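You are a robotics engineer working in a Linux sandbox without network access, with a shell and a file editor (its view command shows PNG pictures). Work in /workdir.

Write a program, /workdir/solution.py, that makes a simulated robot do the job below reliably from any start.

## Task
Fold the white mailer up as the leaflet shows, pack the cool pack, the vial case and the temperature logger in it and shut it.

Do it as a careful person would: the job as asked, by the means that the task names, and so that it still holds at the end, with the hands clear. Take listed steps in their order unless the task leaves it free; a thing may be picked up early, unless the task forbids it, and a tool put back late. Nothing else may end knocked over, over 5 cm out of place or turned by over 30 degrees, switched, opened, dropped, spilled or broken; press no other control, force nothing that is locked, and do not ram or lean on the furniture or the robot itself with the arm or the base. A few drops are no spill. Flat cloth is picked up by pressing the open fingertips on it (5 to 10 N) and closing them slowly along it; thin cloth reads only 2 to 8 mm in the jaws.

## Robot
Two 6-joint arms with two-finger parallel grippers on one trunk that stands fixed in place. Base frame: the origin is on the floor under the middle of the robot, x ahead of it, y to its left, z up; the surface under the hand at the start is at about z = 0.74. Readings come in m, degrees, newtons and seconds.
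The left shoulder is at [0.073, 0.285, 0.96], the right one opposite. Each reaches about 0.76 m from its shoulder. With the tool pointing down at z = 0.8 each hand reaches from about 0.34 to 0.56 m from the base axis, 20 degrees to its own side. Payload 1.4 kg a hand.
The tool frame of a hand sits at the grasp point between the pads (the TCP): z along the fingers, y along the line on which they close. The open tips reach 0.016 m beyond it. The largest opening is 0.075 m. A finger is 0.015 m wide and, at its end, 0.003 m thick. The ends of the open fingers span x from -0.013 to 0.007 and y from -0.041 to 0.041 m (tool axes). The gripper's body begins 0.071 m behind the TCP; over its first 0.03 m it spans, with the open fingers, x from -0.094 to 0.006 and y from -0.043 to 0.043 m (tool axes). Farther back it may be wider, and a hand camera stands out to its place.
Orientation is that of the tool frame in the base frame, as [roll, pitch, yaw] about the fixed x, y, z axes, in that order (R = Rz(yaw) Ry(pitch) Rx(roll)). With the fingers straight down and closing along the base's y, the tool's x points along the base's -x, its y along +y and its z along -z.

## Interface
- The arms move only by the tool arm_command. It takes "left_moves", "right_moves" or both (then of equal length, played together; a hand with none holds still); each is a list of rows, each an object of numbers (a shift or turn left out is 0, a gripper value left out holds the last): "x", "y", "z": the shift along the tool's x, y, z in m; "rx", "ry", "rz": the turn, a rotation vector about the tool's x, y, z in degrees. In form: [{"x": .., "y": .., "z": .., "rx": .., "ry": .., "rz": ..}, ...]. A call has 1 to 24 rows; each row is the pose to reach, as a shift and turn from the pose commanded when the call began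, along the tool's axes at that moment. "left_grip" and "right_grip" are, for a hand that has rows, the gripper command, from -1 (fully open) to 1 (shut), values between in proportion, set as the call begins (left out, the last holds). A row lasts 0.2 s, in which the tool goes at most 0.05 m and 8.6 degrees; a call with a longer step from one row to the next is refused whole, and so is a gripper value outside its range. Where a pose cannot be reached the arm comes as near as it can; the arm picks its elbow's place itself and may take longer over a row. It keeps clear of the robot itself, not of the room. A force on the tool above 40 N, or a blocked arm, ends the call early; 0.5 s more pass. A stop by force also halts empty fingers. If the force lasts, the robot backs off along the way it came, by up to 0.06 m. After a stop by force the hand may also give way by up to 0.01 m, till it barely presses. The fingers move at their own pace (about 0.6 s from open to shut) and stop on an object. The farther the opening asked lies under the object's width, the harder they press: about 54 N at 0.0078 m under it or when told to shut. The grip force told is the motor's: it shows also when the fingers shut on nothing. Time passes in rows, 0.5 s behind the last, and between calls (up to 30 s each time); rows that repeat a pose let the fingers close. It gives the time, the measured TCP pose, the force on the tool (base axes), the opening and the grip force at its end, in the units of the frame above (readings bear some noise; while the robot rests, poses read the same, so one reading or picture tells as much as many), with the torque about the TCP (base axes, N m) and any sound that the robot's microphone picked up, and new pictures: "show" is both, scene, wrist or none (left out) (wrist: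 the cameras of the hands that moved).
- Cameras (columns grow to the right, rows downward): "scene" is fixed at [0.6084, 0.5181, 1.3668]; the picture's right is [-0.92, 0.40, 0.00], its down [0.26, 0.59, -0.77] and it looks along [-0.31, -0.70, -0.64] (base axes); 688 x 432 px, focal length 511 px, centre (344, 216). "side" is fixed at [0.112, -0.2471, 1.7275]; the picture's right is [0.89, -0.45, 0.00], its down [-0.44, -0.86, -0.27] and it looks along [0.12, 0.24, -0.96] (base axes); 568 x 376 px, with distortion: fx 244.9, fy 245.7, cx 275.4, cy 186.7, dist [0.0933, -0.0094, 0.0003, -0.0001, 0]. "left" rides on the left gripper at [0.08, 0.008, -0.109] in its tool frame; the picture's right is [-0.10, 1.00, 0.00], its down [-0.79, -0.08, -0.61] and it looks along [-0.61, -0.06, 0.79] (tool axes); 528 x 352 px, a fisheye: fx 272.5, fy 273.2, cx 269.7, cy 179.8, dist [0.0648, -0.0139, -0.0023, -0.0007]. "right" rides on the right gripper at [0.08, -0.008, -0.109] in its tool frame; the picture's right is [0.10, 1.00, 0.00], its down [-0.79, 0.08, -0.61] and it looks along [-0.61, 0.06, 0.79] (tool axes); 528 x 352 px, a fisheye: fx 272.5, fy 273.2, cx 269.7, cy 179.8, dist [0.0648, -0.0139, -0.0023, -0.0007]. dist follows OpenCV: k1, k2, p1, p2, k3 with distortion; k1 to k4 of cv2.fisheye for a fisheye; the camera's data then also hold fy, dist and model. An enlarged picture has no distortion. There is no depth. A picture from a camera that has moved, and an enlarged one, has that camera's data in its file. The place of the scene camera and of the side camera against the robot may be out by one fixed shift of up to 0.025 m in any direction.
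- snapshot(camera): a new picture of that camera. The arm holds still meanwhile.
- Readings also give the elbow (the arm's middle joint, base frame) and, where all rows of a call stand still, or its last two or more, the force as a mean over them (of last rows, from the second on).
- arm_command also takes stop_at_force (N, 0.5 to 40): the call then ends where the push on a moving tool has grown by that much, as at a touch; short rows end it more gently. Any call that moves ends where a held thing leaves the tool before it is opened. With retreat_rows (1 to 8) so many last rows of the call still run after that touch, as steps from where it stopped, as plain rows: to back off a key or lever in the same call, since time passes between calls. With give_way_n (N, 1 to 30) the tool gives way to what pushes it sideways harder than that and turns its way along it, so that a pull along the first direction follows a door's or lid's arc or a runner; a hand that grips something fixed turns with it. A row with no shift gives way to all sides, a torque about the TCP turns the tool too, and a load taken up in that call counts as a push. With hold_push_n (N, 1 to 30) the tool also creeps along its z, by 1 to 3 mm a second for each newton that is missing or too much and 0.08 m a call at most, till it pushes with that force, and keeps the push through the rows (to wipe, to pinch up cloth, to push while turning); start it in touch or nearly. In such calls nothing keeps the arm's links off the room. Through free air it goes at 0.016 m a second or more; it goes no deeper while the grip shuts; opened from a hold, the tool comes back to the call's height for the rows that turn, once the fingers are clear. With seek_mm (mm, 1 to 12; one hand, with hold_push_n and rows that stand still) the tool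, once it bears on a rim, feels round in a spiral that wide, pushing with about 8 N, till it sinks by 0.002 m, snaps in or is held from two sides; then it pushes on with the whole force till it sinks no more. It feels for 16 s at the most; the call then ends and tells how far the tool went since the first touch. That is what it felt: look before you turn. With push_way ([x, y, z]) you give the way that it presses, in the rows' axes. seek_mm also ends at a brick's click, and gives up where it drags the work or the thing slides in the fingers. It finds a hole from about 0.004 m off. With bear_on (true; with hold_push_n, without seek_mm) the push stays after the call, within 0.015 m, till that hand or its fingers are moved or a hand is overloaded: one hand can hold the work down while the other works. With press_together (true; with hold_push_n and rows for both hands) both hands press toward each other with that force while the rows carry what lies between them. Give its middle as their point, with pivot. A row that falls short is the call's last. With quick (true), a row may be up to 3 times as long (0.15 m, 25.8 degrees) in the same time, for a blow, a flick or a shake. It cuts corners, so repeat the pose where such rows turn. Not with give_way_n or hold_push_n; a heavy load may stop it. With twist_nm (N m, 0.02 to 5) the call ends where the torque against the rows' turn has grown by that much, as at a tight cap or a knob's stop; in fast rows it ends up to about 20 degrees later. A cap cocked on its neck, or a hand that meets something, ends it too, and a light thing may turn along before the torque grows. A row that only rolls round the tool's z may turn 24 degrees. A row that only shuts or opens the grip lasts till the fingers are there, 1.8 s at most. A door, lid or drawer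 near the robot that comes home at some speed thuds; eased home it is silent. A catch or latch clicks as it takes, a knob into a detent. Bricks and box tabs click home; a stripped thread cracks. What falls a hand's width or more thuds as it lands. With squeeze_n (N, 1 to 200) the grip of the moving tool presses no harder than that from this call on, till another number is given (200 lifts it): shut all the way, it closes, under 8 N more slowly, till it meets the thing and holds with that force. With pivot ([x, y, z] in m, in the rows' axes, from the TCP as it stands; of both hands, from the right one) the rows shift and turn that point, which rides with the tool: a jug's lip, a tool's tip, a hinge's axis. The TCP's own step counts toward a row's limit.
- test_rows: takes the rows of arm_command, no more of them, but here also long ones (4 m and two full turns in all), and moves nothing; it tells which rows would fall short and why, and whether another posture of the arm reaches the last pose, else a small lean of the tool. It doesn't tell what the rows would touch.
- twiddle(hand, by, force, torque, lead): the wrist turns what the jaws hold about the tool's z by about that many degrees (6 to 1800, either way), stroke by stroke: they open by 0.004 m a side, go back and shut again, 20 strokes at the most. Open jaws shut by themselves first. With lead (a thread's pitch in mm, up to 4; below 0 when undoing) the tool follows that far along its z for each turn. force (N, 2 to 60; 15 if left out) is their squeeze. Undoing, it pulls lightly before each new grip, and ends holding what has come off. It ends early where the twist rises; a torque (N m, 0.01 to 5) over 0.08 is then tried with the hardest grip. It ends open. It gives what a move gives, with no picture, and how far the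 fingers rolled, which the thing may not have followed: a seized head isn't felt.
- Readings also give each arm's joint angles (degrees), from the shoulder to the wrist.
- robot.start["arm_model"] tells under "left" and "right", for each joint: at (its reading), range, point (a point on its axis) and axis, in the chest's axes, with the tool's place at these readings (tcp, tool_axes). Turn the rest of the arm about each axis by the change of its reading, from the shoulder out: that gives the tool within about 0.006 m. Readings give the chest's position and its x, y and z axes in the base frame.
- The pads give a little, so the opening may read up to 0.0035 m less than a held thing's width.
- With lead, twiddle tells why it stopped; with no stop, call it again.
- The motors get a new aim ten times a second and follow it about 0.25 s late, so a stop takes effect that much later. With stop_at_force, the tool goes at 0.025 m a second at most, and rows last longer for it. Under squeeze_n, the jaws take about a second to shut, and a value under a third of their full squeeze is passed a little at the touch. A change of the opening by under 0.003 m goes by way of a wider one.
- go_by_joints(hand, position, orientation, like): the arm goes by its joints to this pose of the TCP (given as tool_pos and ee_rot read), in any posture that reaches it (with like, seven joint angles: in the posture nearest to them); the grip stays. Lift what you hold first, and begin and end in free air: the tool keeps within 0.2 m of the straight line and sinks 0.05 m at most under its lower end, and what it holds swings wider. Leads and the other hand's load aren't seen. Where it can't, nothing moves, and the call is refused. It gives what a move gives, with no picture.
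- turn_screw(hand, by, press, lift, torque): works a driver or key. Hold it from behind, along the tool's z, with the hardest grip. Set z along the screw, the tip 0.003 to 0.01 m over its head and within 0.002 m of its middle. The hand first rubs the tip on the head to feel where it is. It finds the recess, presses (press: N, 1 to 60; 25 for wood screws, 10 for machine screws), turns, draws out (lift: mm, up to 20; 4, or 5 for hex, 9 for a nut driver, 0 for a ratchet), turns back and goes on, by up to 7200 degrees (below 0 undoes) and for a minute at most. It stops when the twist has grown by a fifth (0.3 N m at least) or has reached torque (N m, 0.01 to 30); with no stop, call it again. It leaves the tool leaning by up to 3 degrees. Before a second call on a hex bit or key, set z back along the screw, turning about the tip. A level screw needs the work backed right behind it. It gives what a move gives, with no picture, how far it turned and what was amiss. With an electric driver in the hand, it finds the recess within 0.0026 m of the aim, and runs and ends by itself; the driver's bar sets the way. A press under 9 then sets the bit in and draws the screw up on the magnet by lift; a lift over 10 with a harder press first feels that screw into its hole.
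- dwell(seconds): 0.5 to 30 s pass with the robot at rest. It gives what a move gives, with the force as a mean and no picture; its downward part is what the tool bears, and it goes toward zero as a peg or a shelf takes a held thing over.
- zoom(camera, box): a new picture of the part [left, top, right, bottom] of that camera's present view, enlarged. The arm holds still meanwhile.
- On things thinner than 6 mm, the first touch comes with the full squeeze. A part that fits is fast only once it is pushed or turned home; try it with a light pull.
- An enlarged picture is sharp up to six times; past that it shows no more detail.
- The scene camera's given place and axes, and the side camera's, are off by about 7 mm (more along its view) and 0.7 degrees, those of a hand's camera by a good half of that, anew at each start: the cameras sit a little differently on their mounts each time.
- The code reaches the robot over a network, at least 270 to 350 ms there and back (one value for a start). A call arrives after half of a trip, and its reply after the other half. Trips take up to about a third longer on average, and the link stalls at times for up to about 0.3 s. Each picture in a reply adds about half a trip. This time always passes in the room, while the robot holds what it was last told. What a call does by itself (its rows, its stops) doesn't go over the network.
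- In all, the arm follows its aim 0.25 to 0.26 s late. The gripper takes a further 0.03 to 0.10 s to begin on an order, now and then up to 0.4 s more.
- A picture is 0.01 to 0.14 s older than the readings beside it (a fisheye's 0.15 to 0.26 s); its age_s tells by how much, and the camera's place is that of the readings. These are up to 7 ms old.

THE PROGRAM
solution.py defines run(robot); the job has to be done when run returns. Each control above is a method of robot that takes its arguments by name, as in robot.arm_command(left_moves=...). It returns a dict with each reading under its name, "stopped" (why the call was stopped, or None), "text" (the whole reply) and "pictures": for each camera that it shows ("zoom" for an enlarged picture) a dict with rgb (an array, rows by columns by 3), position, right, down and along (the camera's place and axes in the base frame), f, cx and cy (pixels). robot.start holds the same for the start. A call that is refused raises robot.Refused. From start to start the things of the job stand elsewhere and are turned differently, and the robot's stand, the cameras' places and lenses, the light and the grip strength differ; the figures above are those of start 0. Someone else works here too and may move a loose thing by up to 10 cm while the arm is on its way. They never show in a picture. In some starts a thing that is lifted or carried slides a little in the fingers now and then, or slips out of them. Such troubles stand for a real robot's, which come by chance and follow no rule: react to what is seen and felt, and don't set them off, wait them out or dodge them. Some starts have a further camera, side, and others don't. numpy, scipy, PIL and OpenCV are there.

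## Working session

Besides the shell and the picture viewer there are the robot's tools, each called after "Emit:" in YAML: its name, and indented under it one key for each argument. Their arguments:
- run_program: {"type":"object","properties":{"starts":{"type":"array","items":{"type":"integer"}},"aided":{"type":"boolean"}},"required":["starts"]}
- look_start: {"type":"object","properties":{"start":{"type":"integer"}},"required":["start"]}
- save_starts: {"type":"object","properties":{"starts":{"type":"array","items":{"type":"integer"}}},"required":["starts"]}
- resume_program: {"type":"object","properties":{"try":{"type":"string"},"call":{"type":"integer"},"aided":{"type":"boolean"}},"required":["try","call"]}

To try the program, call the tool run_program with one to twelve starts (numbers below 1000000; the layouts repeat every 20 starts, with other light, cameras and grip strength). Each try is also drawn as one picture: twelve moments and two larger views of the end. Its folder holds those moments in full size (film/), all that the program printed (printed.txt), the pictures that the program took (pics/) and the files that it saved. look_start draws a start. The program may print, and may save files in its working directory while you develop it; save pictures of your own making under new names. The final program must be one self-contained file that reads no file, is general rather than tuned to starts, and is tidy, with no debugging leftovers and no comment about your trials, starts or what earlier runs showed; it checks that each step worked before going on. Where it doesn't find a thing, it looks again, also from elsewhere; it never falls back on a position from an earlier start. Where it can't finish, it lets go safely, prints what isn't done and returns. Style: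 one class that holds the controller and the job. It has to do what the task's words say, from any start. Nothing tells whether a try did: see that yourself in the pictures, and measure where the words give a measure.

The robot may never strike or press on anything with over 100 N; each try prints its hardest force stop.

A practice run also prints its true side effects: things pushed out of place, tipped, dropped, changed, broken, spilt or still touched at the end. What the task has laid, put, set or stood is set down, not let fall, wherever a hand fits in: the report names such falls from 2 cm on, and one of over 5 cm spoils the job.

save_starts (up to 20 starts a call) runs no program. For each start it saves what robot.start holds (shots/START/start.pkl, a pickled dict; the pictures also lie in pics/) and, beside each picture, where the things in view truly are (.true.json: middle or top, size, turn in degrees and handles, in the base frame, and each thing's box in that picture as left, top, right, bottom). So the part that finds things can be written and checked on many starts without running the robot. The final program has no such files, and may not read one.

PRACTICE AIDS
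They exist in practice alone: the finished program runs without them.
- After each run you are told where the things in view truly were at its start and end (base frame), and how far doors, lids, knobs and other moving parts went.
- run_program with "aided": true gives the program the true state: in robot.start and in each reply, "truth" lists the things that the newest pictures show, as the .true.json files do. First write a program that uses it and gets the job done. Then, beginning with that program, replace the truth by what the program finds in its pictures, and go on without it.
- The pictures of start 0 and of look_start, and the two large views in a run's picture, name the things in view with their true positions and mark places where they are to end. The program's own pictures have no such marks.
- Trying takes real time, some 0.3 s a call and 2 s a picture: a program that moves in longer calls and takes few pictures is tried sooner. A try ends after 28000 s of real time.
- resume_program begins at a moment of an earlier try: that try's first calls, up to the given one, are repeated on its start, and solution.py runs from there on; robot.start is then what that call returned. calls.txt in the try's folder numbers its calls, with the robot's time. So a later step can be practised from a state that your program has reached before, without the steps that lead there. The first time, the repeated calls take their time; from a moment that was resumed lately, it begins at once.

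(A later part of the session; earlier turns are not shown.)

```bash
cd /workdir && cat src/d_items.py src/z_run.py devwrap.py last.sh; cat solution.py
```

```text
    # ------------------------------------------------------------ carrying the things

    def reachable(self, hand, tool):
        """Whether the hand can take this pose clear of the robot's plate, the table and the leaflet."""
        balls, radius = apply(tool, HAND_BALLS[:, :3]), HAND_BALLS[:, 3]
        to_plate = np.linalg.norm(balls - np.clip(balls, *PLATFORM), axis=1)
        to_leaflet = (self.far - balls[:, 0]) * cos(LEAFLET_LEAN) + (balls[:, 2] - TABLE) * sin(LEAFLET_LEAN)
        if (np.min([to_plate, to_leaflet, balls[:, 2] - TABLE - 10], 0) - radius).min() < 14:
            return False
        arm = self.arms[hand]
        joints, miss = solve_joints(arm, tool, arm.rest)
        return miss < 1 and spare_turn(arm, joints) > 4 and joints[2] > 0.62

    def workable(self, hand, tool):
        return all(self.reachable(hand, shifted) for shifted in (tool, pose(HOVER * UP) @ tool))

    def choose_grasp(self, hand, name, grasps):
        """The first of these grasps that the hand can take and that leaves room for the fingers."""
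        for grasp in grasps:
            tool = on_table(self.items[name]) @ grasp.tool
            fingers = apply(tool, grid([-12, 5], np.array([-1, 1]) * (grasp.opening / 2 + 4), [14]))
            crowded = any((np.abs(unapply(on_table(place), fingers))[:, :2] < ITEMS[other].size[:2] / 2 + 2).all(1).any()
                          for other, place in self.items.items() if other != name)
            if not crowded and self.workable(hand, tool):
                return grasp
        return None

    def travel(self, hand, tool):
        """Takes the open hand over the table to a pose, and looks from there."""
        goal, now = Way(tool, NO_PUSH, FINGERTIP), self.arms[hand].way
        path = [self.shifted(hand, max(0, TABLE + HOVER - now.pose[2, 3]) * UP), goal]
        joints, _ = solve_joints(self.arms[hand], tool, self.arms[hand].rest)
        if abs(joints[5] - self.arms[hand].joints[5]) > 2.4:  # the short way round would pass the wrist's stop
            path.insert(1, self.way(hand, (380, 300, 110), tilt(15, 0), -U, frame=WORLD))
        return self.take_views({hand: path})[0]

    def sight_near(self, view, name):
        """Notes the thing's place from a close picture and tells how far that is from where it was thought."""
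        sightings = [(np.linalg.norm(s.place[:2] - self.items[name][:2]), s) for s in sight_item(view, ITEMS[name])]
        distance, sighting = min(sightings, key=lambda pair: pair[0], default=(np.inf, None))
        if distance < 200:
            self.items[name] = sighting.place
        return distance

    def seek_item(self, name):
        """Looks for a thing all over the table, from more places if it isn't seen at first."""
        self.items.pop(name, None)
        for stops in (SURVEY[:1], SURVEY[1:4], SEARCH):
            self.clear_hands()
            self.find_items(self.tour(stops), [name])
            if name in self.items:
                return
        raise RuntimeError(f"the {name} can't be found")

    def hand_for(self, name):
        return "left" if self.items[name][1] > 0 else "right"

    def pick(self, name, grasps):
        """Looks at the thing from close by and lifts it. Gives hand and grasp, or None if no grasp suits."""
        for _ in range(5):
            hand = self.hand_for(name)
            grasp = self.choose_grasp(hand, name, grasps)
            if grasp is None:
                return None
            hover = pose(HOVER * UP) @ on_table(self.items[name]) @ grasp.tool
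            moved = self.sight_near(self.travel(hand, hover), name)
            if moved > 200:
                self.seek_item(name)
            grasp = self.choose_grasp(hand, name, grasps) if moved < 25 else None
            if grasp is None or apart(hover, on_table(self.items[name]) @ grasp.tool)[1] > 25:
                continue
            way = Way(on_table(self.items[name]) @ grasp.tool, NO_PUSH, FINGERTIP)
            self.move(hand, self.shifted(hand, 28 * UP, way), width=grasp.opening, hold=1)
            self.move(hand, way, step=12, hold=1)
            self.move(hand, way, width=0, hold=5, squeeze_n=ITEM_SQUEEZE)
            if abs(self.opening(hand) - grasp.width - 2) < 8:
                self.carrying = True
                self.move(hand, self.shifted(hand, CARRY * UP), step=15)
                return hand, grasp
            self.release(hand, OPEN)
        raise RuntimeError(f"the {name} can't be gripped")

    def release(self, hand, width):
        self.carrying = False
        self.move(hand, self.shifted(hand, 0 * UP), width=width, hold=3, squeeze_n=200)
        self.move(hand, self.shifted(hand, HOVER * UP), step=25)

    def set_down(self, hand, grasp, tool, width):
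        if abs(self.opening(hand) - grasp.width - 2) > 8:
            raise RuntimeError("the thing has slipped out of the fingers")
        way = Way(tool, NO_PUSH, FINGERTIP)
        self.move(hand, self.shifted(hand, 12 * UP, way), step=20)
        self.move(hand, way._replace(force=-2 * UP), step=8, hold=1)
        self.release(hand, width)

    def work_area(self, goal):
        """For each spot of the map, how far it is from what the blank and the hands sweep over."""
        outline = np.vstack([panel.outline for panel in PANELS.values()])
        outline = np.c_[outline, np.zeros(len(outline))]
        shapes = [np.vstack([apply(on_table(place), outline) for place in np.linspace(self.place, goal, 8)]),
                  apply(on_table(goal), grid([100, 275], [-255, 130], [0])),
                  grid(WORK_X + np.array([-150, 215]), [-245, 245], [0]),
                  grid(WORK_X + np.array([-60, 105]), [-360, 360], [0])]
        clear = np.ones((len(MAP_X), len(MAP_Y)), np.uint8)
        for shape in shapes:
            cells = np.round((shape[:, [1, 0]] - [MAP_Y[0], MAP_X[0]]) / MAP_STEP).astype(np.int32)
            cv2.fillConvexPoly(clear, cv2.convexHull(cells), 0)
        return MAP_STEP * cv2.distanceTransform(clear, cv2.DIST_L2, 5)

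    def in_the_way(self, name, area):
        cells = (item_corners(ITEMS[name].size, self.items[name])[:, :2] - [MAP_X[0], MAP_Y[0]]) / MAP_STEP
        cells = np.clip(np.round(cells).astype(int), 0, np.array(area.shape) - 1)
        return area[cells[:, 0], cells[:, 1]].min() < 12

    def parking_place(self, hand, name, grasp, area):
        """A free spot beside the work from which the thing can be packed later."""
        spots = grid(MAP_X, MAP_Y)[((area > 48) & (self.room > 52)).ravel()]
        for other, place in self.items.items():
            if other != name:
                spots = spots[np.linalg.norm(spots - place[:2], axis=1) > 100]
        cost = (np.linalg.norm(spots - (450, 400 * SIDE[hand]), axis=1)
                + 0.5 * np.linalg.norm(spots - self.items[name][:2], axis=1))
        for spot in spots[np.argsort(cost)[:300:10]]:
            outward = np.degrees(np.arctan2(*(spot - self.arms[hand].points[0, :2])[::-1]))
            for yaw in outward + np.array([0, 180, 25, 205, -25, 155]):
                if (self.workable(hand, on_table((*spot, yaw)) @ grasp.tool)
                        and any(self.workable(hand, on_table((*spot, yaw)) @ g.tool) for g in packing_grasps(name))):
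                    return np.array([*spot, yaw])
        raise RuntimeError(f"there is no free spot for the {name}")

    def park(self, name, area):
        picked = self.pick(name, any_grasps(name))
        if picked is None:
            raise RuntimeError(f"the {name} is out of reach")
        hand, grasp = picked
        place = self.parking_place(hand, name, grasp, area)
        tool = on_table(place) @ grasp.tool
        self.move(hand, Way(pose(CARRY * UP) @ tool, NO_PUSH, FINGERTIP), step=25)
        self.items[name] = place
        self.set_down(hand, grasp, tool, grasp.opening)
        if self.sight_near(self.take_views({hand: [self.arms[hand].way]})[0], name) > 200:
            self.seek_item(name)

    def clear_hands(self):
        """Lets go, backs both hands off along their fingers and lifts them."""
        self.carrying = False
        for hand, arm in self.arms.items():
            if arm.way.pose[2, 3] < TABLE + 100 or arm.width < OPEN:
                self.move(hand, self.shifted(hand, 0 * UP), width=min(OPEN, self.opening(hand) + 20), hold=2,
                          squeeze_n=200)
                self.move(hand, self.shifted(hand, 50 * UP - 30 * arm.way.pose[:3, 2]))

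    def make_room(self, goal):
        """Moves the things that lie where the blank and the hands will be."""
        area = self.work_area(goal)
        for _ in range(8):
            for name in set(ITEMS) - set(self.items):
                self.seek_item(name)
            names = [name for name in ITEMS if self.in_the_way(name, area)]
            if not names:
                return
            try:
                self.park(max(names, key=lambda name: abs(self.items[name][1])), area)
            except RuntimeError as trouble:
                print("Trying again:", trouble)
                self.clear_hands()
        raise RuntimeError("the things can't be moved out of the way")

    # ------------------------------------------------------------ sliding the mailer

    def slide(self, goal):
        """Presses on the mailer with both hands and slides it toward a place on the table."""
        start = self.place.copy()
        twist = np.clip((goal[2] - start[2] + 180) % 360 - 180, -40, 40)
        spots = {}
        for hand, side in SIDE.items():
            if self.angles[hand + " wall"] > 60:
                spots[hand] = np.array([-8, 89 * side, 62])
            elif self.angles["back"] > 60 or self.angles["front"] > 60:
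                spots[hand] = np.array([0, 135 * side, 3])
            else:
                spots[hand] = np.array([*(82 * ray(90 * side - start[2] - twist / 2)), 3])

        def touching(share, height=0.0, force=NO_PUSH):
            place = start + share * np.array([*(goal[:2] - start[:2]), twist])
            ways = {}
            for hand, spot in spots.items():
                point = (apply(on_table(place), spot) - TABLE * UP) * [1, SIDE[hand], 1] + (height + 3) * UP
                lean = tilt(np.interp(point[0], [240, 330], [0, 16]), 34)
                ways[hand] = self.way(hand, point, lean, V, force, frame=WORLD)
            return ways

        def together(*steps):
            return {hand: [ways[hand] for ways in steps] for hand in HANDS}

        self.play(together(touching(0, 50)), dict.fromkeys(HANDS, 0), squeeze_n=200)
        self.play(together(touching(0, 10), touching(0), touching(0, 0, -SLIDE_PUSH * UP)), step=20, hold=1)
        path = [touching(share, 0, -SLIDE_PUSH * UP) for share in (0, 0.25, 0.5, 0.75, 1)]
        for hand in HANDS:
            pull = path[-1][hand].pose[:3, 3] - path[0][hand].pose[:3, 3]
            pull *= 0.5 * SLIDE_PUSH / max(np.linalg.norm(pull), 6)
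            for ways in path:
                ways[hand] = ways[hand]._replace(force=ways[hand].force + pull)
        self.play(together(*path), step=11, hold=1)
        rest = {hand: Way(self.measured(hand), NO_PUSH, FINGERTIP) for hand in HANDS}
        self.play({hand: [rest[hand], self.shifted(hand, 45 * UP, rest[hand])] for hand in HANDS})
        self.place = start + [*(goal[:2] - start[:2]), twist]

    def bring_to(self, x, reach=8, swing=2.5):
        """Slides the mailer until it lies square before the robot with its middle at x."""
        goal = np.array([x, 0, 0])
        for _ in range(7):
            self.place[2] = (self.place[2] + 180) % 360 - 180
            if (np.abs(self.place - goal) < [reach, 2 * reach, swing]).all():
                return
            self.slide(goal)
            self.look()
        raise RuntimeError("the mailer doesn't slide into place")


def run(robot):
    Packer(robot).do_job()
# logging subclass of the real program (development only)
import sys, pickle, json, os, time, traceback, inspect
sys.path.insert(0,'/workdir')
import numpy as np, cv2
import main
from main import *
np.set_printoptions(precision=1,suppress=True,linewidth=200)
SH={'front wall':'front','back wall':'back','lid':'lid','tuck flap':'tuck'}
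for s_ in HANDS:
    for n,k in (('front ear','front ear'),('back ear','back ear'),('outer wall','wall'),('wall top','top'),('inner wall','inner'),('lid wing','wing')): SH[s_+' '+n]=s_+' '+k
AB={'front':'F','back':'B','lid':'lid','tuck':'tuck'}
for s_ in HANDS:
    for n,k in (('front ear','fe'),('back ear','be'),('wall','o'),('top','t'),('inner','i'),('wing','w')): AB[s_+' '+n]=s_[0].upper()+k
PV={'front wall':(-51.5,0),'back wall':(51.5,0),'left outer wall':(0,93.4),'right outer wall':(0,-93.4)}
def read_truth(r):
    ang={}; items={}; P=[];Q=[]; yaw=None; extra=None
    for t in r.get('truth') or []:
        n=t['name']
        if 'now' in t and n[13:] in SH: ang[SH[n[13:]]]=t['now']
        if n=='white mailer': P.append((0,0));Q.append(t['centre'][:2]); yaw=np.radians(t['yaw']+90); extra=(round(t['centre'][2]*1000-741),t.get('tilt'))
        if n[13:] in PV and 'pivot' in t: P.append(PV[n[13:]]);Q.append(t['pivot'][:2])
        if n in ITEMS: items[n]=np.r_[np.array(t['centre'][:2])*1000,t['yaw']+90,t['centre'][2]*1000-740,t.get('tilt',0)]
    place=None
    if len(P)>1 or yaw is not None:
        P=np.array(P,float);Q=np.array(Q)*1000; p=P-P.mean(0); q=Q-Q.mean(0)
        if len(P)>2 or yaw is None: yaw=np.arctan2((p[:,0]*q[:,1]-p[:,1]*q[:,0]).sum(),(p*q).sum())
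        place=np.r_[Q.mean(0)-turn(UP,yaw)[:2,:2]@P.mean(0),np.degrees(yaw)]
    return place,ang,items,extra
class Counter:
    def __init__(s,robot,d): s.r=robot; s.d=d; s.start=robot.start; s.Refused=robot.Refused
    def __getattr__(s,name):
        f=getattr(s.r,name)
        def g(**a):
            r=f(**a); s.d.n+=1; s.d.seen(r); return r
        return g
def fmt(ang,thr=0.6): return ' '.join(f'{AB[k]}={v:.0f}' for k,v in ang.items() if abs(v)>thr)
class Dev(Packer):
    def __init__(s,robot,state=None):
        s.n=0; s.out=open('log.txt','w'); s.tplace=None; s.tang={}; s.titems={}; s.textra=None; s.fresh={}; s.gauge=np.eye(4); s.shown={}
        s.data=[]; s.shots=[]; s.t0=time.time(); s.ims=[]; s.states={}
        if state:
            s.robot=Counter(robot,s); s.reply=robot.start
            s.__dict__.update(pickle.load(open(f'/workdir/runs/{state[0]}/state.pkl','rb'))[state[1]]); s.seen(robot.start)
        else: s.seen(robot.start); super().__init__(Counter(robot,s))
    def log(s,*a): print(*a,file=s.out,flush=True)
    def mark(s,name=''):
        skip=('robot','reply','out','data','shots','ims','states','t0','views')
        s.states[s.n]=pickle.loads(pickle.dumps({k:v for k,v in s.__dict__.items() if k not in skip}))
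        pickle.dump(s.states,open('state.pkl','wb')); s.log(f'== {s.n} {name} t={s.reply.get("t")} real={time.time()-s.t0:.0f}')
    def seen(s,r):
        p,a,i,e=read_truth(r); s.fresh=a
        if p is not None: s.tplace=p
        s.tang.update(a); s.titems.update(i); s.textra=e
    def true_place(s,p=None):
        M=s.gauge@on_table(s.tplace if p is None else p); return np.r_[M[:2,3],np.degrees(np.arctan2(M[1,0],M[0,0]))]
    def caller(s):
        names=[f.function+':'+str(f.lineno) for f in inspect.stack(0)[2:8] if f.function not in('play','move','settle','take_views','<listcomp>','<lambda>')]
        return names[0] if names else ''
    def send(s,rows,options):
        super().send(rows,options); r=s.reply; o=[]
        for h in rows[0]:
            a=s.arms[h]; e=apply(s.measured(h),a.way.point)-apply(a.way.pose,a.way.point); m=np.array([1,SIDE[h],1])
            o.append(f'{h[0]} {s.tip(h)} e{(e@s.box[:3,:3])*m}'+(f' F{(a.way.force@s.box[:3,:3])*m}' if a.way.force.any() else '')+f' w{s.opening(h):.0f}')
            s.data.append((s.n,h,a.sent,read_joints(r,h),a.way.force,r[h+'_wrist_force'],rows[-2][h][2] if len(rows)>1 else None))
        ch={k:v for k,v in s.fresh.items() if abs(v-s.shown.get(k,0))>1}; s.shown.update(ch)
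        d=''
        if s.tplace is not None and s.place.any():
            dp=s.true_place()-s.place
            if np.abs(dp).max()>1.5: d=f'dp{dp}'
            if s.textra and (abs(s.textra[0])>2): d+=f' z{s.textra}'
        extra=[k+': '+str(v) for k,v in r.items() if not (k in('t','text','stopped','truth','pictures') or k.startswith(('left_','right_','chest')) or 'allow a turn' in k or 'stops so far' in k)]
        s.log(s.n,s.caller(),*o,'|',fmt(ch,-1),d,*extra)
    def view(s,hand):
        v=super().view(hand); p=s.reply['pictures'][hand]
        s.shots.append(dict(n=s.n,hand=hand,picture=p,joints=v.joints,camera=v.camera,tplace=s.tplace,gauge=s.gauge,tang=dict(s.tang),fresh=dict(s.fresh),titems=dict(s.titems),place=np.array(s.place),angles=dict(s.angles),who=s.caller()))
        return v
    def sight_blank(s,view,place):
        r=super().sight_blank(view,place)
        if r is None: s.log('  no sight',view.hand)
        return r
    def calibrate(s,views):
        t=time.time(); s.log('coarse',s.place,'true',s.tplace); super().calibrate(views)
        for h,a in s.arms.items():
            x=a.errors; E=[]
            for seen in s.blank_sightings[-1][1]:
                if seen.hand==h:
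                    A=s.box@seen.camera@np.linalg.inv(camera_mount(a)); B=tool_pose(a,seen.joints); E.append(np.r_[B[:3,3]-A[:3,3],apart(A,B)[1]])
            s.log(' ',h,np.degrees(x[:6]),x[6:9],np.degrees(x[9:12]),x[12:15],np.degrees(x[15:18]),round(x[18],2),'rms',np.sqrt(np.mean(np.square(E),0)),'tips',np.nanstd(s.fingertips[h],0).ravel())
        s.log('place',s.place,'true',s.tplace,f'{time.time()-t:.1f}s')
        if s.tplace is not None: s.gauge=s.box@np.linalg.inv(on_table(s.tplace))
    def sight_near(s,view,name):
        r=super().sight_near(view,name); s.log_items([name]); return r
    def find_items(s,views,names):
        super().find_items(views,names); s.log_items(names)
    def look(s,*a,**k):
        r=super().look(*a,**k); s.log('  look',s.place,'err',s.place-s.true_place() if s.tplace is not None else ''); return r
    def log_items(s,names):
        for n in names:
            t=s.true_place(s.titems[n][:3]) if n in s.titems else None; e=None
            if t is not None and n in s.items: e=s.items[n]-t; e[2]=(e[2]+90)%180-90
            s.log('  item',n,s.items.get(n),'err',e)
    def map_table(s,views):
        super().map_table(views); s.log('near',s.near,'far',s.far); cv2.imwrite('room.png',np.clip(s.room[::-1,::-1]*3+(s.room[::-1,::-1]>0)*60,0,255).astype(np.uint8))
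    def save(s):
        pickle.dump(s.data,open('data.pkl','wb')); pickle.dump(s.shots,open('shots.pkl','wb')); s.mark('end')
    def guarded(s,f):
        try: f()
        except Exception: s.log(traceback.format_exc())
        s.save()
#!/bin/bash
D=$(ls -d /workdir/runs/* | sort -V | tail -1); echo $D; cat $D/log.txt | cut -c1-290; for f in $D/sheet*.jpg; do cp $f /workdir/v/; done; tail -n 8 $D/printed.txt
import sys; sys.path.insert(0,'/workdir')
from devwrap import *
def run(robot):
    d=Dev(robot); d.guarded(d.survey)
```

```bash
cd /workdir && cat exp2.py
```

```text
from job import *
UP=np.array([0,0,1.])
def tilt(front=0,out=0): return np.array([np.tan(np.radians(front)),-np.tan(np.radians(out)),-1])
class J2(Job):
    def hold(d,h,u,v,w=75,f=(0,0,-20),out=25,front=0,bias=0,hi=60):
        z,x=tilt(front,out),(0,1,0)
        def W(ww,f=(0,0,0)):
            G=d.W(h,(u,v,ww),z,x,f); d.at[h]=d.at[h]+np.array([0,bias*np.sign(G[0][0,1]),0]); return G
        d.mv(h,W(hi),w=w); d.mv(h,W(12),W(4),W(4,f),hold=1); d.show('hold',[h])
    def pry(d,h,o,e,L,x,N=12,top=45,rows=2,P=3,ft=2,pitch=(0,0,0),key=None,lat=(0,0,0)):
        o,e=np.array(o,float),np.array(e,float); z=-UP+pitch
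        W=lambda r,w,f=(0,0,0): d.W(h,o+e*(r+3)+UP*w,z,x,f)
        d.mv(h,W(L+12,50),w=0); d.to(h,W(L+7,8)[0])
        d.mv(h,W(L+5,1,-P*UP),hold=1); a=d.where(h)
        d.mv(h,W(L,1,-N/2*e-P*UP),W(L,0.5,-N*e-P*UP+lat),step=0.015,hold=1); b=d.where(h)
        def E(a):
            c,n=cs(a); return W(L*c,0.5+L*n,(-N*c-ft*n)*e+(-N*n+ft*c)*UP+lat)
        d.mv(h,*[E(a) for a in np.linspace(0,top,rows+1)[1:]],step=0.05,turn=8.5); c=d.where(h); d.angles(); mid=d.ang.get(key)
        d.mv(h,W(L+10,55)); A=d.angles()
        d.log(d.n,key,dict(N=N,rows=rows),'down',a,'push',b,'lift',c,'mid',mid,'rest',d.ang.get(key),'|',A)
    def arc(d,h,o,e,L,z,x,slope,M,dep=12,along=0,lead=0):
        """function a -> waypoint of the closed fingertips pushing a flap round"""
        o,e=np.array(o,float),np.array(e,float); D=lambda a: e*cs(a)[0]+UP*cs(a)[1]
        R=ori(z,x)
        def W(a,k=1,dep=dep,off=0,dv=0):
            n=D(a+90); p=o+UP*1.5+L*D(a)-dep*D(max(a,slope))-(1.5+off)*n
            p=p-n*(3*abs(R[:,1]@n)+6.5*abs(R[:,0]@n)); p[2]=max(p[2],3*abs(R[2,1])+6.5*abs(R[2,0])); p[1]+=dv
            return d.W(h,p,z,x,k*((M/(L-dep)*1000+lead)*n-(along if a<slope else 0)*D(a)))
        return W
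    def pry1(d,h,o,e,L,x,key,P=22,N=11,roll=24,PB=4,rows=3,gap=4,pitch=0,wo=75):
        o,e=np.array(o,float),np.array(e,float); m=np.array([1,SG[h],1])
        def W(r,w,t,f=0,pb=0,wd=75):
            c,n=cs(t); G=d.W(h,o+e*r+UP*(w+6.5*cs(pitch)[1]),(-UP*c+e*n)*cs(pitch)[0]-np.array(x)*cs(pitch)[1],x,-f*UP,finger=-e,w=wd)
            if f: d.at[h]=d.at[h]*[1,1-2*pb/f,1]
            return G
        r=L+gap-75
        d.mv(h,W(r,45,-2.3),w=75,squeeze_n=200); d.to(h,W(r,12,-2.3)[0])
        d.mv(h,W(r,4,-2.3),W(r,3,-2.3,P,PB),hold=1); a=d.where(h)
        d.mv(h,W(r+1,3,-2.3,P,PB,wd=73),w=0,squeeze_n=N,hold=3); w0=d.r[h+'_gripper_width']*1000; f0=np.array(d.r[h+'_wrist_force'])
        wd=max(w0,60)
        d.mv(h,*[W(L-wd,3,t,P,-2,wd=wd) for t in np.linspace(-2.3,roll,rows+1)[1:]],turn=8.5,step=0.05); w1=d.r[h+'_gripper_width']*1000; d.angles(); mid=d.ang.get(key); f1=np.array(d.r[h+'_wrist_force'])
        d.mv(h,W(L-wd,3,roll,P/2,0,wd=wd),W(L-wd,3,roll/2,3,0,wd=wd),w=75,squeeze_n=200); d.mv(h,W(r,45,0)); A=d.angles()
        d.log(d.n,key,dict(P=P,N=N,roll=roll),'down',a,'w',round(w0,1),round(w1,1),'f',f0,f1,'mid',mid,'rest',d.ang.get(key),'|',A); d.refit()

    def lidarc(d,h,out=58):
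        z,x=(0,-cs(out)[1],-cs(out)[0]),(-1,0,0); R=ori(z,x)
        def W(a,v,r=118,f=0,off=0,push=0):
            c,n_=cs(a); n=np.array([-n_,0,c]); p=np.array([51.5+r*c,v,1.5+r*n_])-n*(1.5+off+3*abs(R[:,1]@n)+6.5*abs(R[:,0]@n))
            p[2]=max(p[2],3*abs(R[2,1]))
            return d.W(h,p,z,x,f*n+[0,-push,0])
        return W
    def shovel(d,h,out=64):
        def W(a,v,r=118,n=0,f=0,push=0):
            c,n_=cs(a)
            return d.W(h,(51.5+r*c-n*n_,v,n*c+r*n_),(0,-cs(out)[1],-cs(out)[0]),(-c,0,-n_),(-f*n_,-push,f*c),finger=(n_,0,-c),w=75)
        return W
    def drag(d,h,u,v,du,dv=0,w=75,out=44):
        d.hold(h,u,v,w=w,f=(0,0,-7),out=out)
        z,x=tilt(0,out),(0,1,0); n=np.hypot(du,dv)
        d.mv(h,d.W(h,(u,v,4),z,x,(3*du/n,3*dv/n,-7)),d.W(h,(u+du,v+dv,4),z,x,(3*du/n,3*dv/n,-7)),step=0.01); d.show('drag',[h]); d.lift(h,40); d.F=d.F@T([du/1000,dv*SG[h]/1000,0],np.eye(3)); d.refit()
    def see(d,name):
        A={}
        for c in ('side','scene'):
            r=d.robot.snapshot(camera=c); d.n+=1; d.angles(r); A.update(d.ang)
        d.log(d.n,'SEE',name,' '.join(f'{k}={v}' for k,v in sorted(A.items()) if k=='pos' or abs(v)>0.5))
    def raise_lid(d):
        d.pry1('right',(170,82.3,0),(0,1,0),50.2,(-1,0,0),'Rw',N=9,P=20,pitch=22,roll=22)
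        W=d.shovel('right')
        d.mv('right',W(0,150,n=40),w=75)
        d.hold('left',-25,60,w=40,out=42)
        d.to('right',W(0,142,n=10)[0]); d.mv('right',W(0,140,n=2.7,f=-1),hold=1)
        d.mv('right',W(0,115,n=2.7,f=-0.5,push=1.5),W(0,85,n=3.5,push=2.5),W(0,66,n=4,push=4),W(15,66,f=2,push=1),step=0.009); d.show('15')
        d.mv('right',*[W(a,66,f=2.5) for a in (30,45,60,75,90,100)],step=0.02); d.show('102')
        d.mv('right',*[W(a,66) for a in (90,75,60,44)],W(44,160)); d.show('out')
    def home(d,h,w=None):
        d.mv(h,d.W(h,(-70,250,150),(0,0,-1),(-1,1,0)),w=w)
    def soft(d,h,n):
        M,P,A,_=d.arm[h].K.chain(d.qn[h]); c=M[:3,:3]@d.at[h]/1000+M[:3,3]; t=np.cross(A,c-P)@(d.F[:3,:3]@n)
        return (t*t/KP*(1+FLEX)).sum()*1000
    def fold(d,h,o,e,k,R,rad,a0,a1,F,Fmax=lambda a:12,step=16,along=lambda a:0,tol=2,name='',floor=True):
        """o crease point, e flat direction, k raised direction; R(a)->(z,x); rad(a) radius of the tip"""
        o,e,k=[np.array(v,float) for v in (o,e,k)]; D=lambda a: e*cs(a)[0]+k*cs(a)[1]; m=np.array([1,SG[h],1])
        def off(a):
            Q=ori(*R(a)); n=D(a+90); return 1.5+3*abs(Q[:,1]@n)+6.5*abs(Q[:,0]@n)
        def W(a,f):
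            p=o+rad(a)*D(a)-off(a)*D(a+90); Q=ori(*R(a)); p[2]=max(p[2],3*abs(Q[2,1])+6.5*abs(Q[2,0]))
            return d.W(h,p,*R(a),f*D(a+90)-(along(a) if f else 0)*D(a))
        a=a0; mid=(a0+a1)/2
        for it in range(20):
            b=min(a+step,a1); d.mv(h,W(b,F),step=0.012,hold=1)
            p=d.where(h)*m-o; r=np.hypot(p@e,p@k); a=(np.degrees(np.arctan2(p@k,p@e))-mid+180)%360-180+mid; a+=np.degrees(np.arcsin(min(1,off(a)/r)))
            d.angles(); d.log(d.n,name,f'to {b:.0f} F {F:.1f} -> a {a:.1f} r {r:.1f} side {p@np.cross(e,k):.1f}',np.array(d.r[h+'_wrist_force']),name,d.ang.get(name),d.ang.get('pos'))
            if a>a1-tol or (b==a1 and F>=Fmax(a)): break
            F=float(np.clip(F+(2.5 if b==a1 else 0.8)*np.radians(b-a)*r/max(d.soft(h,D(a+90)*m),1.2),0.5,Fmax(a)))
        return W
    def fold2(d,h,o,e,k,L,R,rad,a0,a1,F,Fmax=lambda a:12,step=16,tol=2,name='',top=1e9,gain=0.8,slide=99,along=lambda a:0,**kw):
        o,e,k=[np.array(v,float) for v in (o,e,k)]; D=lambda a: e*cs(a)[0]+k*cs(a)[1]; m=np.array([1,SG[h],1])
        def off(a,r):
            Q=ori(*R(a)); X=FING@Q.T; ok=(X@D(a)+r<=max(L,r+1))&(X[:,2]+o[2]<=top)
            return 1.5+(X[ok]@D(a+90)).max()
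        def W(a,f,r=None,gap=0):
            r=rad(a) if r is None else r
            p=o+r*D(a)-(off(a,r)+gap)*D(a+90); p[2]=max(p[2],-(FING@ori(*R(a))[2]).min())
            return d.W(h,p,*R(a),f*D(a+90)-(along(a) if f else 0)*D(a))
        def run():
            a=a0; mid=(a0+a1)/2; r=rad(a0); f=F
            for it in range(25):
                b=min(a+step,a1); d.mv(h,W(b,f,np.clip(rad(b),r-slide,r+slide)),step=0.012,hold=1)
                p=d.where(h)*m-o; rr=np.hypot(p@e,p@k); a=t=(np.degrees(np.arctan2(p@k,p@e))-mid+180)%360-180+mid
                for _ in range(3): r=rr*cs(a-t)[0]; a=t+np.degrees(np.arcsin(min(0.9,off(min(a,b),r)/rr)))
                d.angles(); d.log(d.n,name,f'to {b:.0f} F {f:.1f} -> a {a:.1f} r {r:.1f} side {p@np.cross(e,k):.1f}',np.array(d.r[h+'_wrist_force']),name,d.ang.get(name),d.ang.get('pos'))
                if a>a1-tol or (b==a1 and f>=Fmax(a)): break
                f=float(np.clip(f+(2*gain if b==a1 else gain)*np.radians(b-a)*rr/max(d.soft(h,D(a+90)*m),1.2),0,Fmax(a)))
        return W,run
def _fing():
    P=[]
    for dd in np.arange(0,70,2.):
        th=np.interp(dd,[0,28,68],[3,7,24])
        for x in np.linspace(np.interp(dd,[0,50,60,70],[-8,-53,-70,-95]),5,12): P+=[(x+1,th,-dd),(x+1,-th,-dd)]
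    return np.array(P)
FING=_fing()
def SW(d,h,v,w,t,p,wd,f=(0,0),u=-4):
    """inner finger's pad edge at (v,w); t outward tilt, p pitch to the front"""
    z=np.array([cs(p)[1],-cs(t)[1]*cs(p)[0],-cs(t)[0]*cs(p)[0]]); k=6*cs(p)[1]
    return d.W(h,(u,v+k*cs(t)[1],w+k*cs(t)[0]),z,(-1,0,0),(0,f[0],f[1]),finger=(0,-1,0),w=wd)
def inner(phi,r):
    c,n=cs(phi); p=np.array([93.4,60.5])+6.6*np.array(cs(45+phi/2))+r*np.array([c,n]); N=np.array([-n,c])
    return p-1.5*N,N
def boxhold(d,g,v=35,f=18):
    d.mv(g,d.W(g,(-30,150,150),tilt(18,30),(0,1,0)),w=0); d.hold(g,18,v,w=0,out=30,front=18,hi=100,f=(0,0,-f))
I=np.interp
def ears(d,h):
    g=OTHER[h]; S=h[0].upper(); boxhold(d,g,v=36)
    W,go=d.fold2(h,(51.5,90,18),(0,1,0),(-1,0,0),48,lambda a:(tilt(I(a,[30,100],[-4,18]),54),(-1,0.1,0)),lambda a:37,-25,102,1.2,Fmax=lambda a:4,name=S+'be',top=48,step=35,tol=5)
    d.mv(h,d.W(h,(60,230,100),tilt(0,54),(-1,0.1,0)),d.W(h,(95,170,30),tilt(-4,54),(-1,0.1,0)),W(-45,0,gap=8),w=0)
    go()
    d.mv(h,*[W(a,0) for a in (80,55,30)],d.W(h,(25,175,45),tilt(10,50),(-1,0.1,0)))
    W,go=d.fold2(h,(51.5,90,22),(0,1,0),(-1,0,0),48,lambda a:(tilt(I(a,[30,90],[22,30]),I(a,[40,110],[45,32])),(0,1,0)),lambda a:37,40,168,1.0,Fmax=lambda a:4,name=S+'be',top=48,step=35,tol=3)
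    d.mv(h,d.W(h,(15,200,60),tilt(22,45),(0,1,0)),d.W(h,(45,155,28),tilt(22,45),(0,1,0)),W(15,0,gap=3))
    go()
    d.mv(h,*[W(a,0) for a in (140,115,90,70)]); d.lift(h,55)
    W,go=d.fold2(h,(-51.5,90,16),(0,1,0),(1,0,0),48,lambda a:(tilt(I(a,[40,120],[18,0]),I(a,[0,60],[32,40])),(0,1,0)),lambda a:38,-40,164,1.2,Fmax=lambda a:4,name=S+'fe',top=48,step=35,tol=3)
    d.mv(h,d.W(h,(-100,125,85),tilt(18,32),(0,1,0)),W(-55,0,gap=5))
    go()
    d.mv(h,*[W(a,0) for a in (140,115,90,70)]); d.lift(h,65); d.home(h); d.show('done',[]); d.lift(g,110); d.home(g); d.refit()
def front(d,top=155):
    d.pry1('right',(-51.5,30,0),(-1,0,0),59,(0,1,0),'F',roll=22)
    z=tilt(33,18)
    d.mv('right',d.W('right',(-125,28,45),z,(0,1,0)),w=0)
    d.hold('left',27,45,w=28,out=42,f=(-2,0,-26),bias=-10)
    d.mv('right',d.W('right',(-120,28,4),z,(0,1,0)),hold=1)
    d.mv('right',d.W('right',(-108,28,4),z,(0,1,0),(2,0,-0.5)),step=0.01,hold=1)
    W,go=d.fold2('right',(-51.5,28,1.5),(-1,0,0),(0,0,1),59,lambda a:(z,(0,1,0)),lambda a:I(a,[45,80],[57,47]),8,top,4.5,Fmax=lambda a:I(a,[130,140],[8,26]),along=lambda a:I(a,[20,50],[1.5,0]),name='F',slide=4,step=20); go()
    d.mv('right',*[W(a,0) for a in (145,130,110,90,70)],d.W('right',(-100,80,110),z,(0,1,0))); d.show('off',[]); d.home('right')
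    d.lift('left'); d.home('left'); d.refit()
def back(d,top=160):
    d.hold('left',-5,148,w=75,out=44)
    W=d.lidarc('right')
    d.mv('right',d.W('right',(100,260,110),tilt(0,58),(-1,0,0)),W(28,180,r=105),w=0); d.mv('right',W(28,60,r=105))
    W=d.fold('right',(51.5,55,1.5),(1,0,0),(0,0,1),lambda a:(tilt(0,I(a,[105,135],[58,20])),(-1,0,0)),lambda a:I(a,[45,90,105,130],[105,80,66,45]),32,top,2,Fmax=lambda a:I(a,[130,140],[7,26]),name='B',tol=1.5,step=20)
    d.mv('right',*[W(a,0) for a in (145,130,110,90,70)]); d.mv('right',d.lidarc('right')(70,190,r=90),d.W('right',(20,260,130),tilt(0,45),(-1,0,0))); d.show('off',[]); d.home('right')
    d.mv('left',d.aim('left'),d.W('left',(-5,190,70),tilt(0,44),(0,1,0))); d.home('left'); d.refit()
def side(d,h,r0=18,pics=False):
    g=OTHER[h]; S=h[0].upper()
    def sh(n):
        d.angles(); d.log(d.n,n,d.where(h),diff(d.aim(h),d.now(h))[:3],np.array(d.r[h+'_wrist_force']),'w',round(d.r[h+'_gripper_width']*1000,1),*[f'{k}={d.ang.get(k)}' for k in ('F','B',S+'o',S+'t',S+'i','pos')],*[f'{k}:{v}' for k,v in d.r.items() if 'sound' in k or 'hear' in k])
    pic=lambda n: d.pic(n,(0,90*SG[h],40),100)
    boxhold(d,g)
    d.mv(h,SW(d,h,250,80,58,12,0),SW(d,h,235,6,58,12,0),w=0); d.mv(h,SW(d,h,208,3,58,12,0),step=0.012)
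    P=lambda a,R,t,p,wd=0,f=1: SW(d,h,93.4+R*cs(a)[0],1.5+R*cs(a)[1],t,p,wd,(-f*cs(a)[1],f*cs(a)[0]))
    d.mv(h,P(12,108,58,12),P(30,102,52,18),P(40,100,46,22),step=0.02)
    d.mv(h,P(55,96,44,25,64),w=64,hold=2)
    d.mv(h,P(70,90,42,28,64),P(88,82,42,28,64,2),step=0.02); sh('90')
    for phi,r,t,wd,f in ((125,r0,42,64,4),(150,r0,42,64,4.5),(172,r0+2,40,64,4.5),(180,38,38,61,2.5),(195,40,32,54,2.5),(215,40,24,44,2.5),(235,40,15,33,2),(252,40,7,22,1),(266,40,0,12,0)):
        p,N=inner(phi,r); p=p-N*3*max(0,cs(phi+t-90)[0])
        d.mv(h,SW(d,h,*p,t,28,wd,f*N-[3*(phi>175),0]),w=wd,step=0.012,hold=1,squeeze_n=25); sh(str(phi))
    d.mv(h,SW(d,h,85.3,20,0,28,9.6,(-3,0)),w=0,hold=5); sh('pinch')
    if d.r[h+'_gripper_width']>0.011: d.mv(h,SW(d,h,85.3,20,0,28,9.6,(-3,-6)),w=0,hold=5,squeeze_n=200); sh('hard')
    d.mv(h,SW(d,h,85.3,20,0,28,9.6,(0,0)),w=max(25,d.r[h+'_gripper_width']*1000+15),hold=2,squeeze_n=200); sh('open'); d.lift(h,70); d.home(h); d.lift(g,100); d.home(g); d.refit()
def upright(d,h):
    z,x=tilt(5,54),(-1,0.1,0)
    d.mv(h,d.W(h,(60,230,100),z,x),d.W(h,(88,150,40),z,x),d.W(h,(85,78,40),z,x),w=0); d.mv(h,d.W(h,(55,78,40),z,x,(-1.5,0,0)),step=0.008,hold=2); d.show('B',[h])
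    d.mv(h,d.W(h,(85,78,40),z,x),step=0.008); d.mv(h,d.W(h,(88,150,40),z,x),d.W(h,(20,230,100),z,x)); d.show('B',[h])
    z,x=tilt(18,32),(0,1,0)
    d.mv(h,d.W(h,(-90,150,90),z,x),d.W(h,(-80,78,45),z,x)); d.mv(h,d.W(h,(-54,78,45),z,x,(1.5,0,0)),step=0.008,hold=2); d.show('F',[h])
    d.mv(h,d.W(h,(-80,78,45),z,x),step=0.008); d.mv(h,d.W(h,(-90,150,90),z,x)); d.show('F',[h]); d.home(h)
def side2(d,h,r0=14,U=28,PP=48):
    g=OTHER[h]; S=h[0].upper()
    def sh(n):
        d.angles(); d.log(d.n,n,d.where(h),diff(d.aim(h),d.now(h))[:3],np.array(d.r[h+'_wrist_force']),'w',round(d.r[h+'_gripper_width']*1000,1),*[f'{k}={d.ang.get(k)}' for k in ('F','B',S+'o',S+'t',S+'i','pos')],*[f'{k}:{v}' for k,v in d.r.items() if 'sound' in k or 'hear' in k])
    pic=lambda n: d.pic(n,(0,90*SG[h],40),100)
    d.mv(h,SW(d,h,250,80,58,12,0,u=10),SW(d,h,235,6,58,12,0,u=10),w=0); d.mv(h,SW(d,h,208,3,58,12,0,u=10),step=0.012)
    P=lambda a,R,t,p,wd=0,f=1,u=10: SW(d,h,93.4+R*cs(a)[0],1.5+R*cs(a)[1],t,p,wd,(-f*cs(a)[1],f*cs(a)[0]),u=u)
    d.mv(h,P(12,108,58,12),P(30,102,52,24,u=10),P(40,100,46,30,u=10),step=0.02); sh('40')
    d.mv(h,P(55,94,44,34,64,u=10),w=64,hold=2); sh('55')
    d.mv(h,P(65,80,42,34,64,1,u=10),step=0.02); sh('65')
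    d.mv(h,P(78,72,42,34,64,1,u=10),step=0.02); sh('78')
    d.mv(h,P(90,70,42,34,64,2,u=10),step=0.02); sh('90')
    for top,r,t,wd,f,T_ in ((20,8,42,64,7,0),(40,8,42,64,7,1),(60,10,42,64,6,2),(80,12,38,64,6,3),(95,14,32,64,6,3.5),(105,16,25,64,6,3.5)):
        D=np.array(cs(110+top)); N=np.array(cs(200+top)); p=np.array([93.4,60.5])+6.6*np.array(cs(90+top))+r*D-1.5*N
        d.mv(h,SW(d,h,*p,t,34,wd,f*N+T_*D,u=10),step=0.012,hold=1); sh('t%d'%top)
    for phi,r,t,wd,f in ((205,38,28,50,2.5),(215,40,24,44,2.5),(230,42,17,38,2)):
        p,N=inner(phi,r); p=p-N*3*max(0,cs(phi+t-90)[0])
        d.mv(h,SW(d,h,*p,t,34,wd,f*N-[3*(phi>175),0],u=U),w=wd,step=0.012,hold=1,squeeze_n=15); sh(str(phi))
    d.mv(h,SW(d,h,78,22,6,34,22,(-2,0),u=U),SW(d,h,85.3,20,0,34,9.6,(-2,0),u=U),w=0,hold=4,step=0.02); sh('pinch')
    d.mv(h,SW(d,h,85.3,12,0,34,9.6,(-2,-10),u=U),step=0.012,hold=2); sh('press')
    pic('pressed')
    d.mv(h,SW(d,h,85.3,16,0,34,9.6,(0,0),u=U),w=max(30,d.r[h+'_gripper_width']*1000+15),hold=2,squeeze_n=200); sh('open'); d.lift(h,70); d.home(h); d.lift(g,100); d.home(g); d.refit()
def side3(d,h,U=18,PP=40):
    g=OTHER[h]; S=h[0].upper()
    def sh(n):
        d.angles(); d.log(d.n,n,d.where(h),diff(d.aim(h),d.now(h))[:3],np.array(d.r[h+'_wrist_force']),'w',round(d.r[h+'_gripper_width']*1000,1),*[f'{k}={d.ang.get(k)}' for k in ('F','B',S+'o',S+'t',S+'i','pos')])
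    boxhold(d,g)
    d.mv(h,SW(d,h,250,80,58,12,0,u=0),SW(d,h,235,6,58,12,0,u=0),w=0); d.mv(h,SW(d,h,208,3,58,12,0,u=0),step=0.012)
    P=lambda a,R,t,p,wd=0,f=1,u=10: SW(d,h,93.4+R*cs(a)[0],1.5+R*cs(a)[1],t,p,wd,(-f*cs(a)[1],f*cs(a)[0]),u=u)
    d.mv(h,P(12,108,58,12,u=0),P(30,102,52,24,u=5),P(40,100,46,30),step=0.02); sh('40')
    d.mv(h,P(55,94,44,36,64),w=64,hold=2); sh('55')
    d.mv(h,P(65,80,42,PP,64,1,u=14),P(78,72,42,PP,64,1,u=U),P(90,69,42,PP,64,2,u=U),step=0.02); sh('90')
    for top,r,t,wd,f,T_ in ((20,8,42,64,7,0),(40,8,42,64,7,1),(60,10,42,64,6,2),(80,12,38,64,6,3),(95,14,32,64,6,3.5),(105,16,25,64,6,3.5)):
        D=np.array(cs(110+top)); N=np.array(cs(200+top)); p=np.array([93.4,60.5])+6.6*np.array(cs(90+top))+r*D-1.5*N
        d.mv(h,SW(d,h,*p,t,PP,wd,f*N+T_*D,u=U),step=0.012,hold=1); sh('t%d'%top)
    for phi,r,t,wd,f in ((205,38,24,50,2.5),(215,40,16,44,2.5),(230,44,6,40,2)):
        p,N=inner(phi,r); p=p-N*3*max(0,cs(phi+t-90)[0])
        d.mv(h,SW(d,h,*p,t,PP,wd,f*N-[3*(phi>175),0],u=U),w=wd,step=0.012,hold=1,squeeze_n=25); sh(str(phi))
    d.mv(h,SW(d,h,73,18,0,PP,22,(-1,0),u=U),SW(d,h,85.3,20,7,PP,9.6,(0,0),u=U),w=0,hold=4,step=0.02); sh('pinch')
    for t,f in ((0,0),(-8,4),(-15,6),(0,0)):
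        d.mv(h,SW(d,h,85.3,19,t,PP,9.6,(0,-f),u=U),step=0.012,hold=2); sh('roll%d'%t)
    d.mv(h,SW(d,h,85.3,19,0,PP,9.6,(0,0),u=U),w=35,hold=2,squeeze_n=200); sh('open'); d.lift(h,70); d.home(h); d.lift(g,100); d.home(g); d.refit()
```

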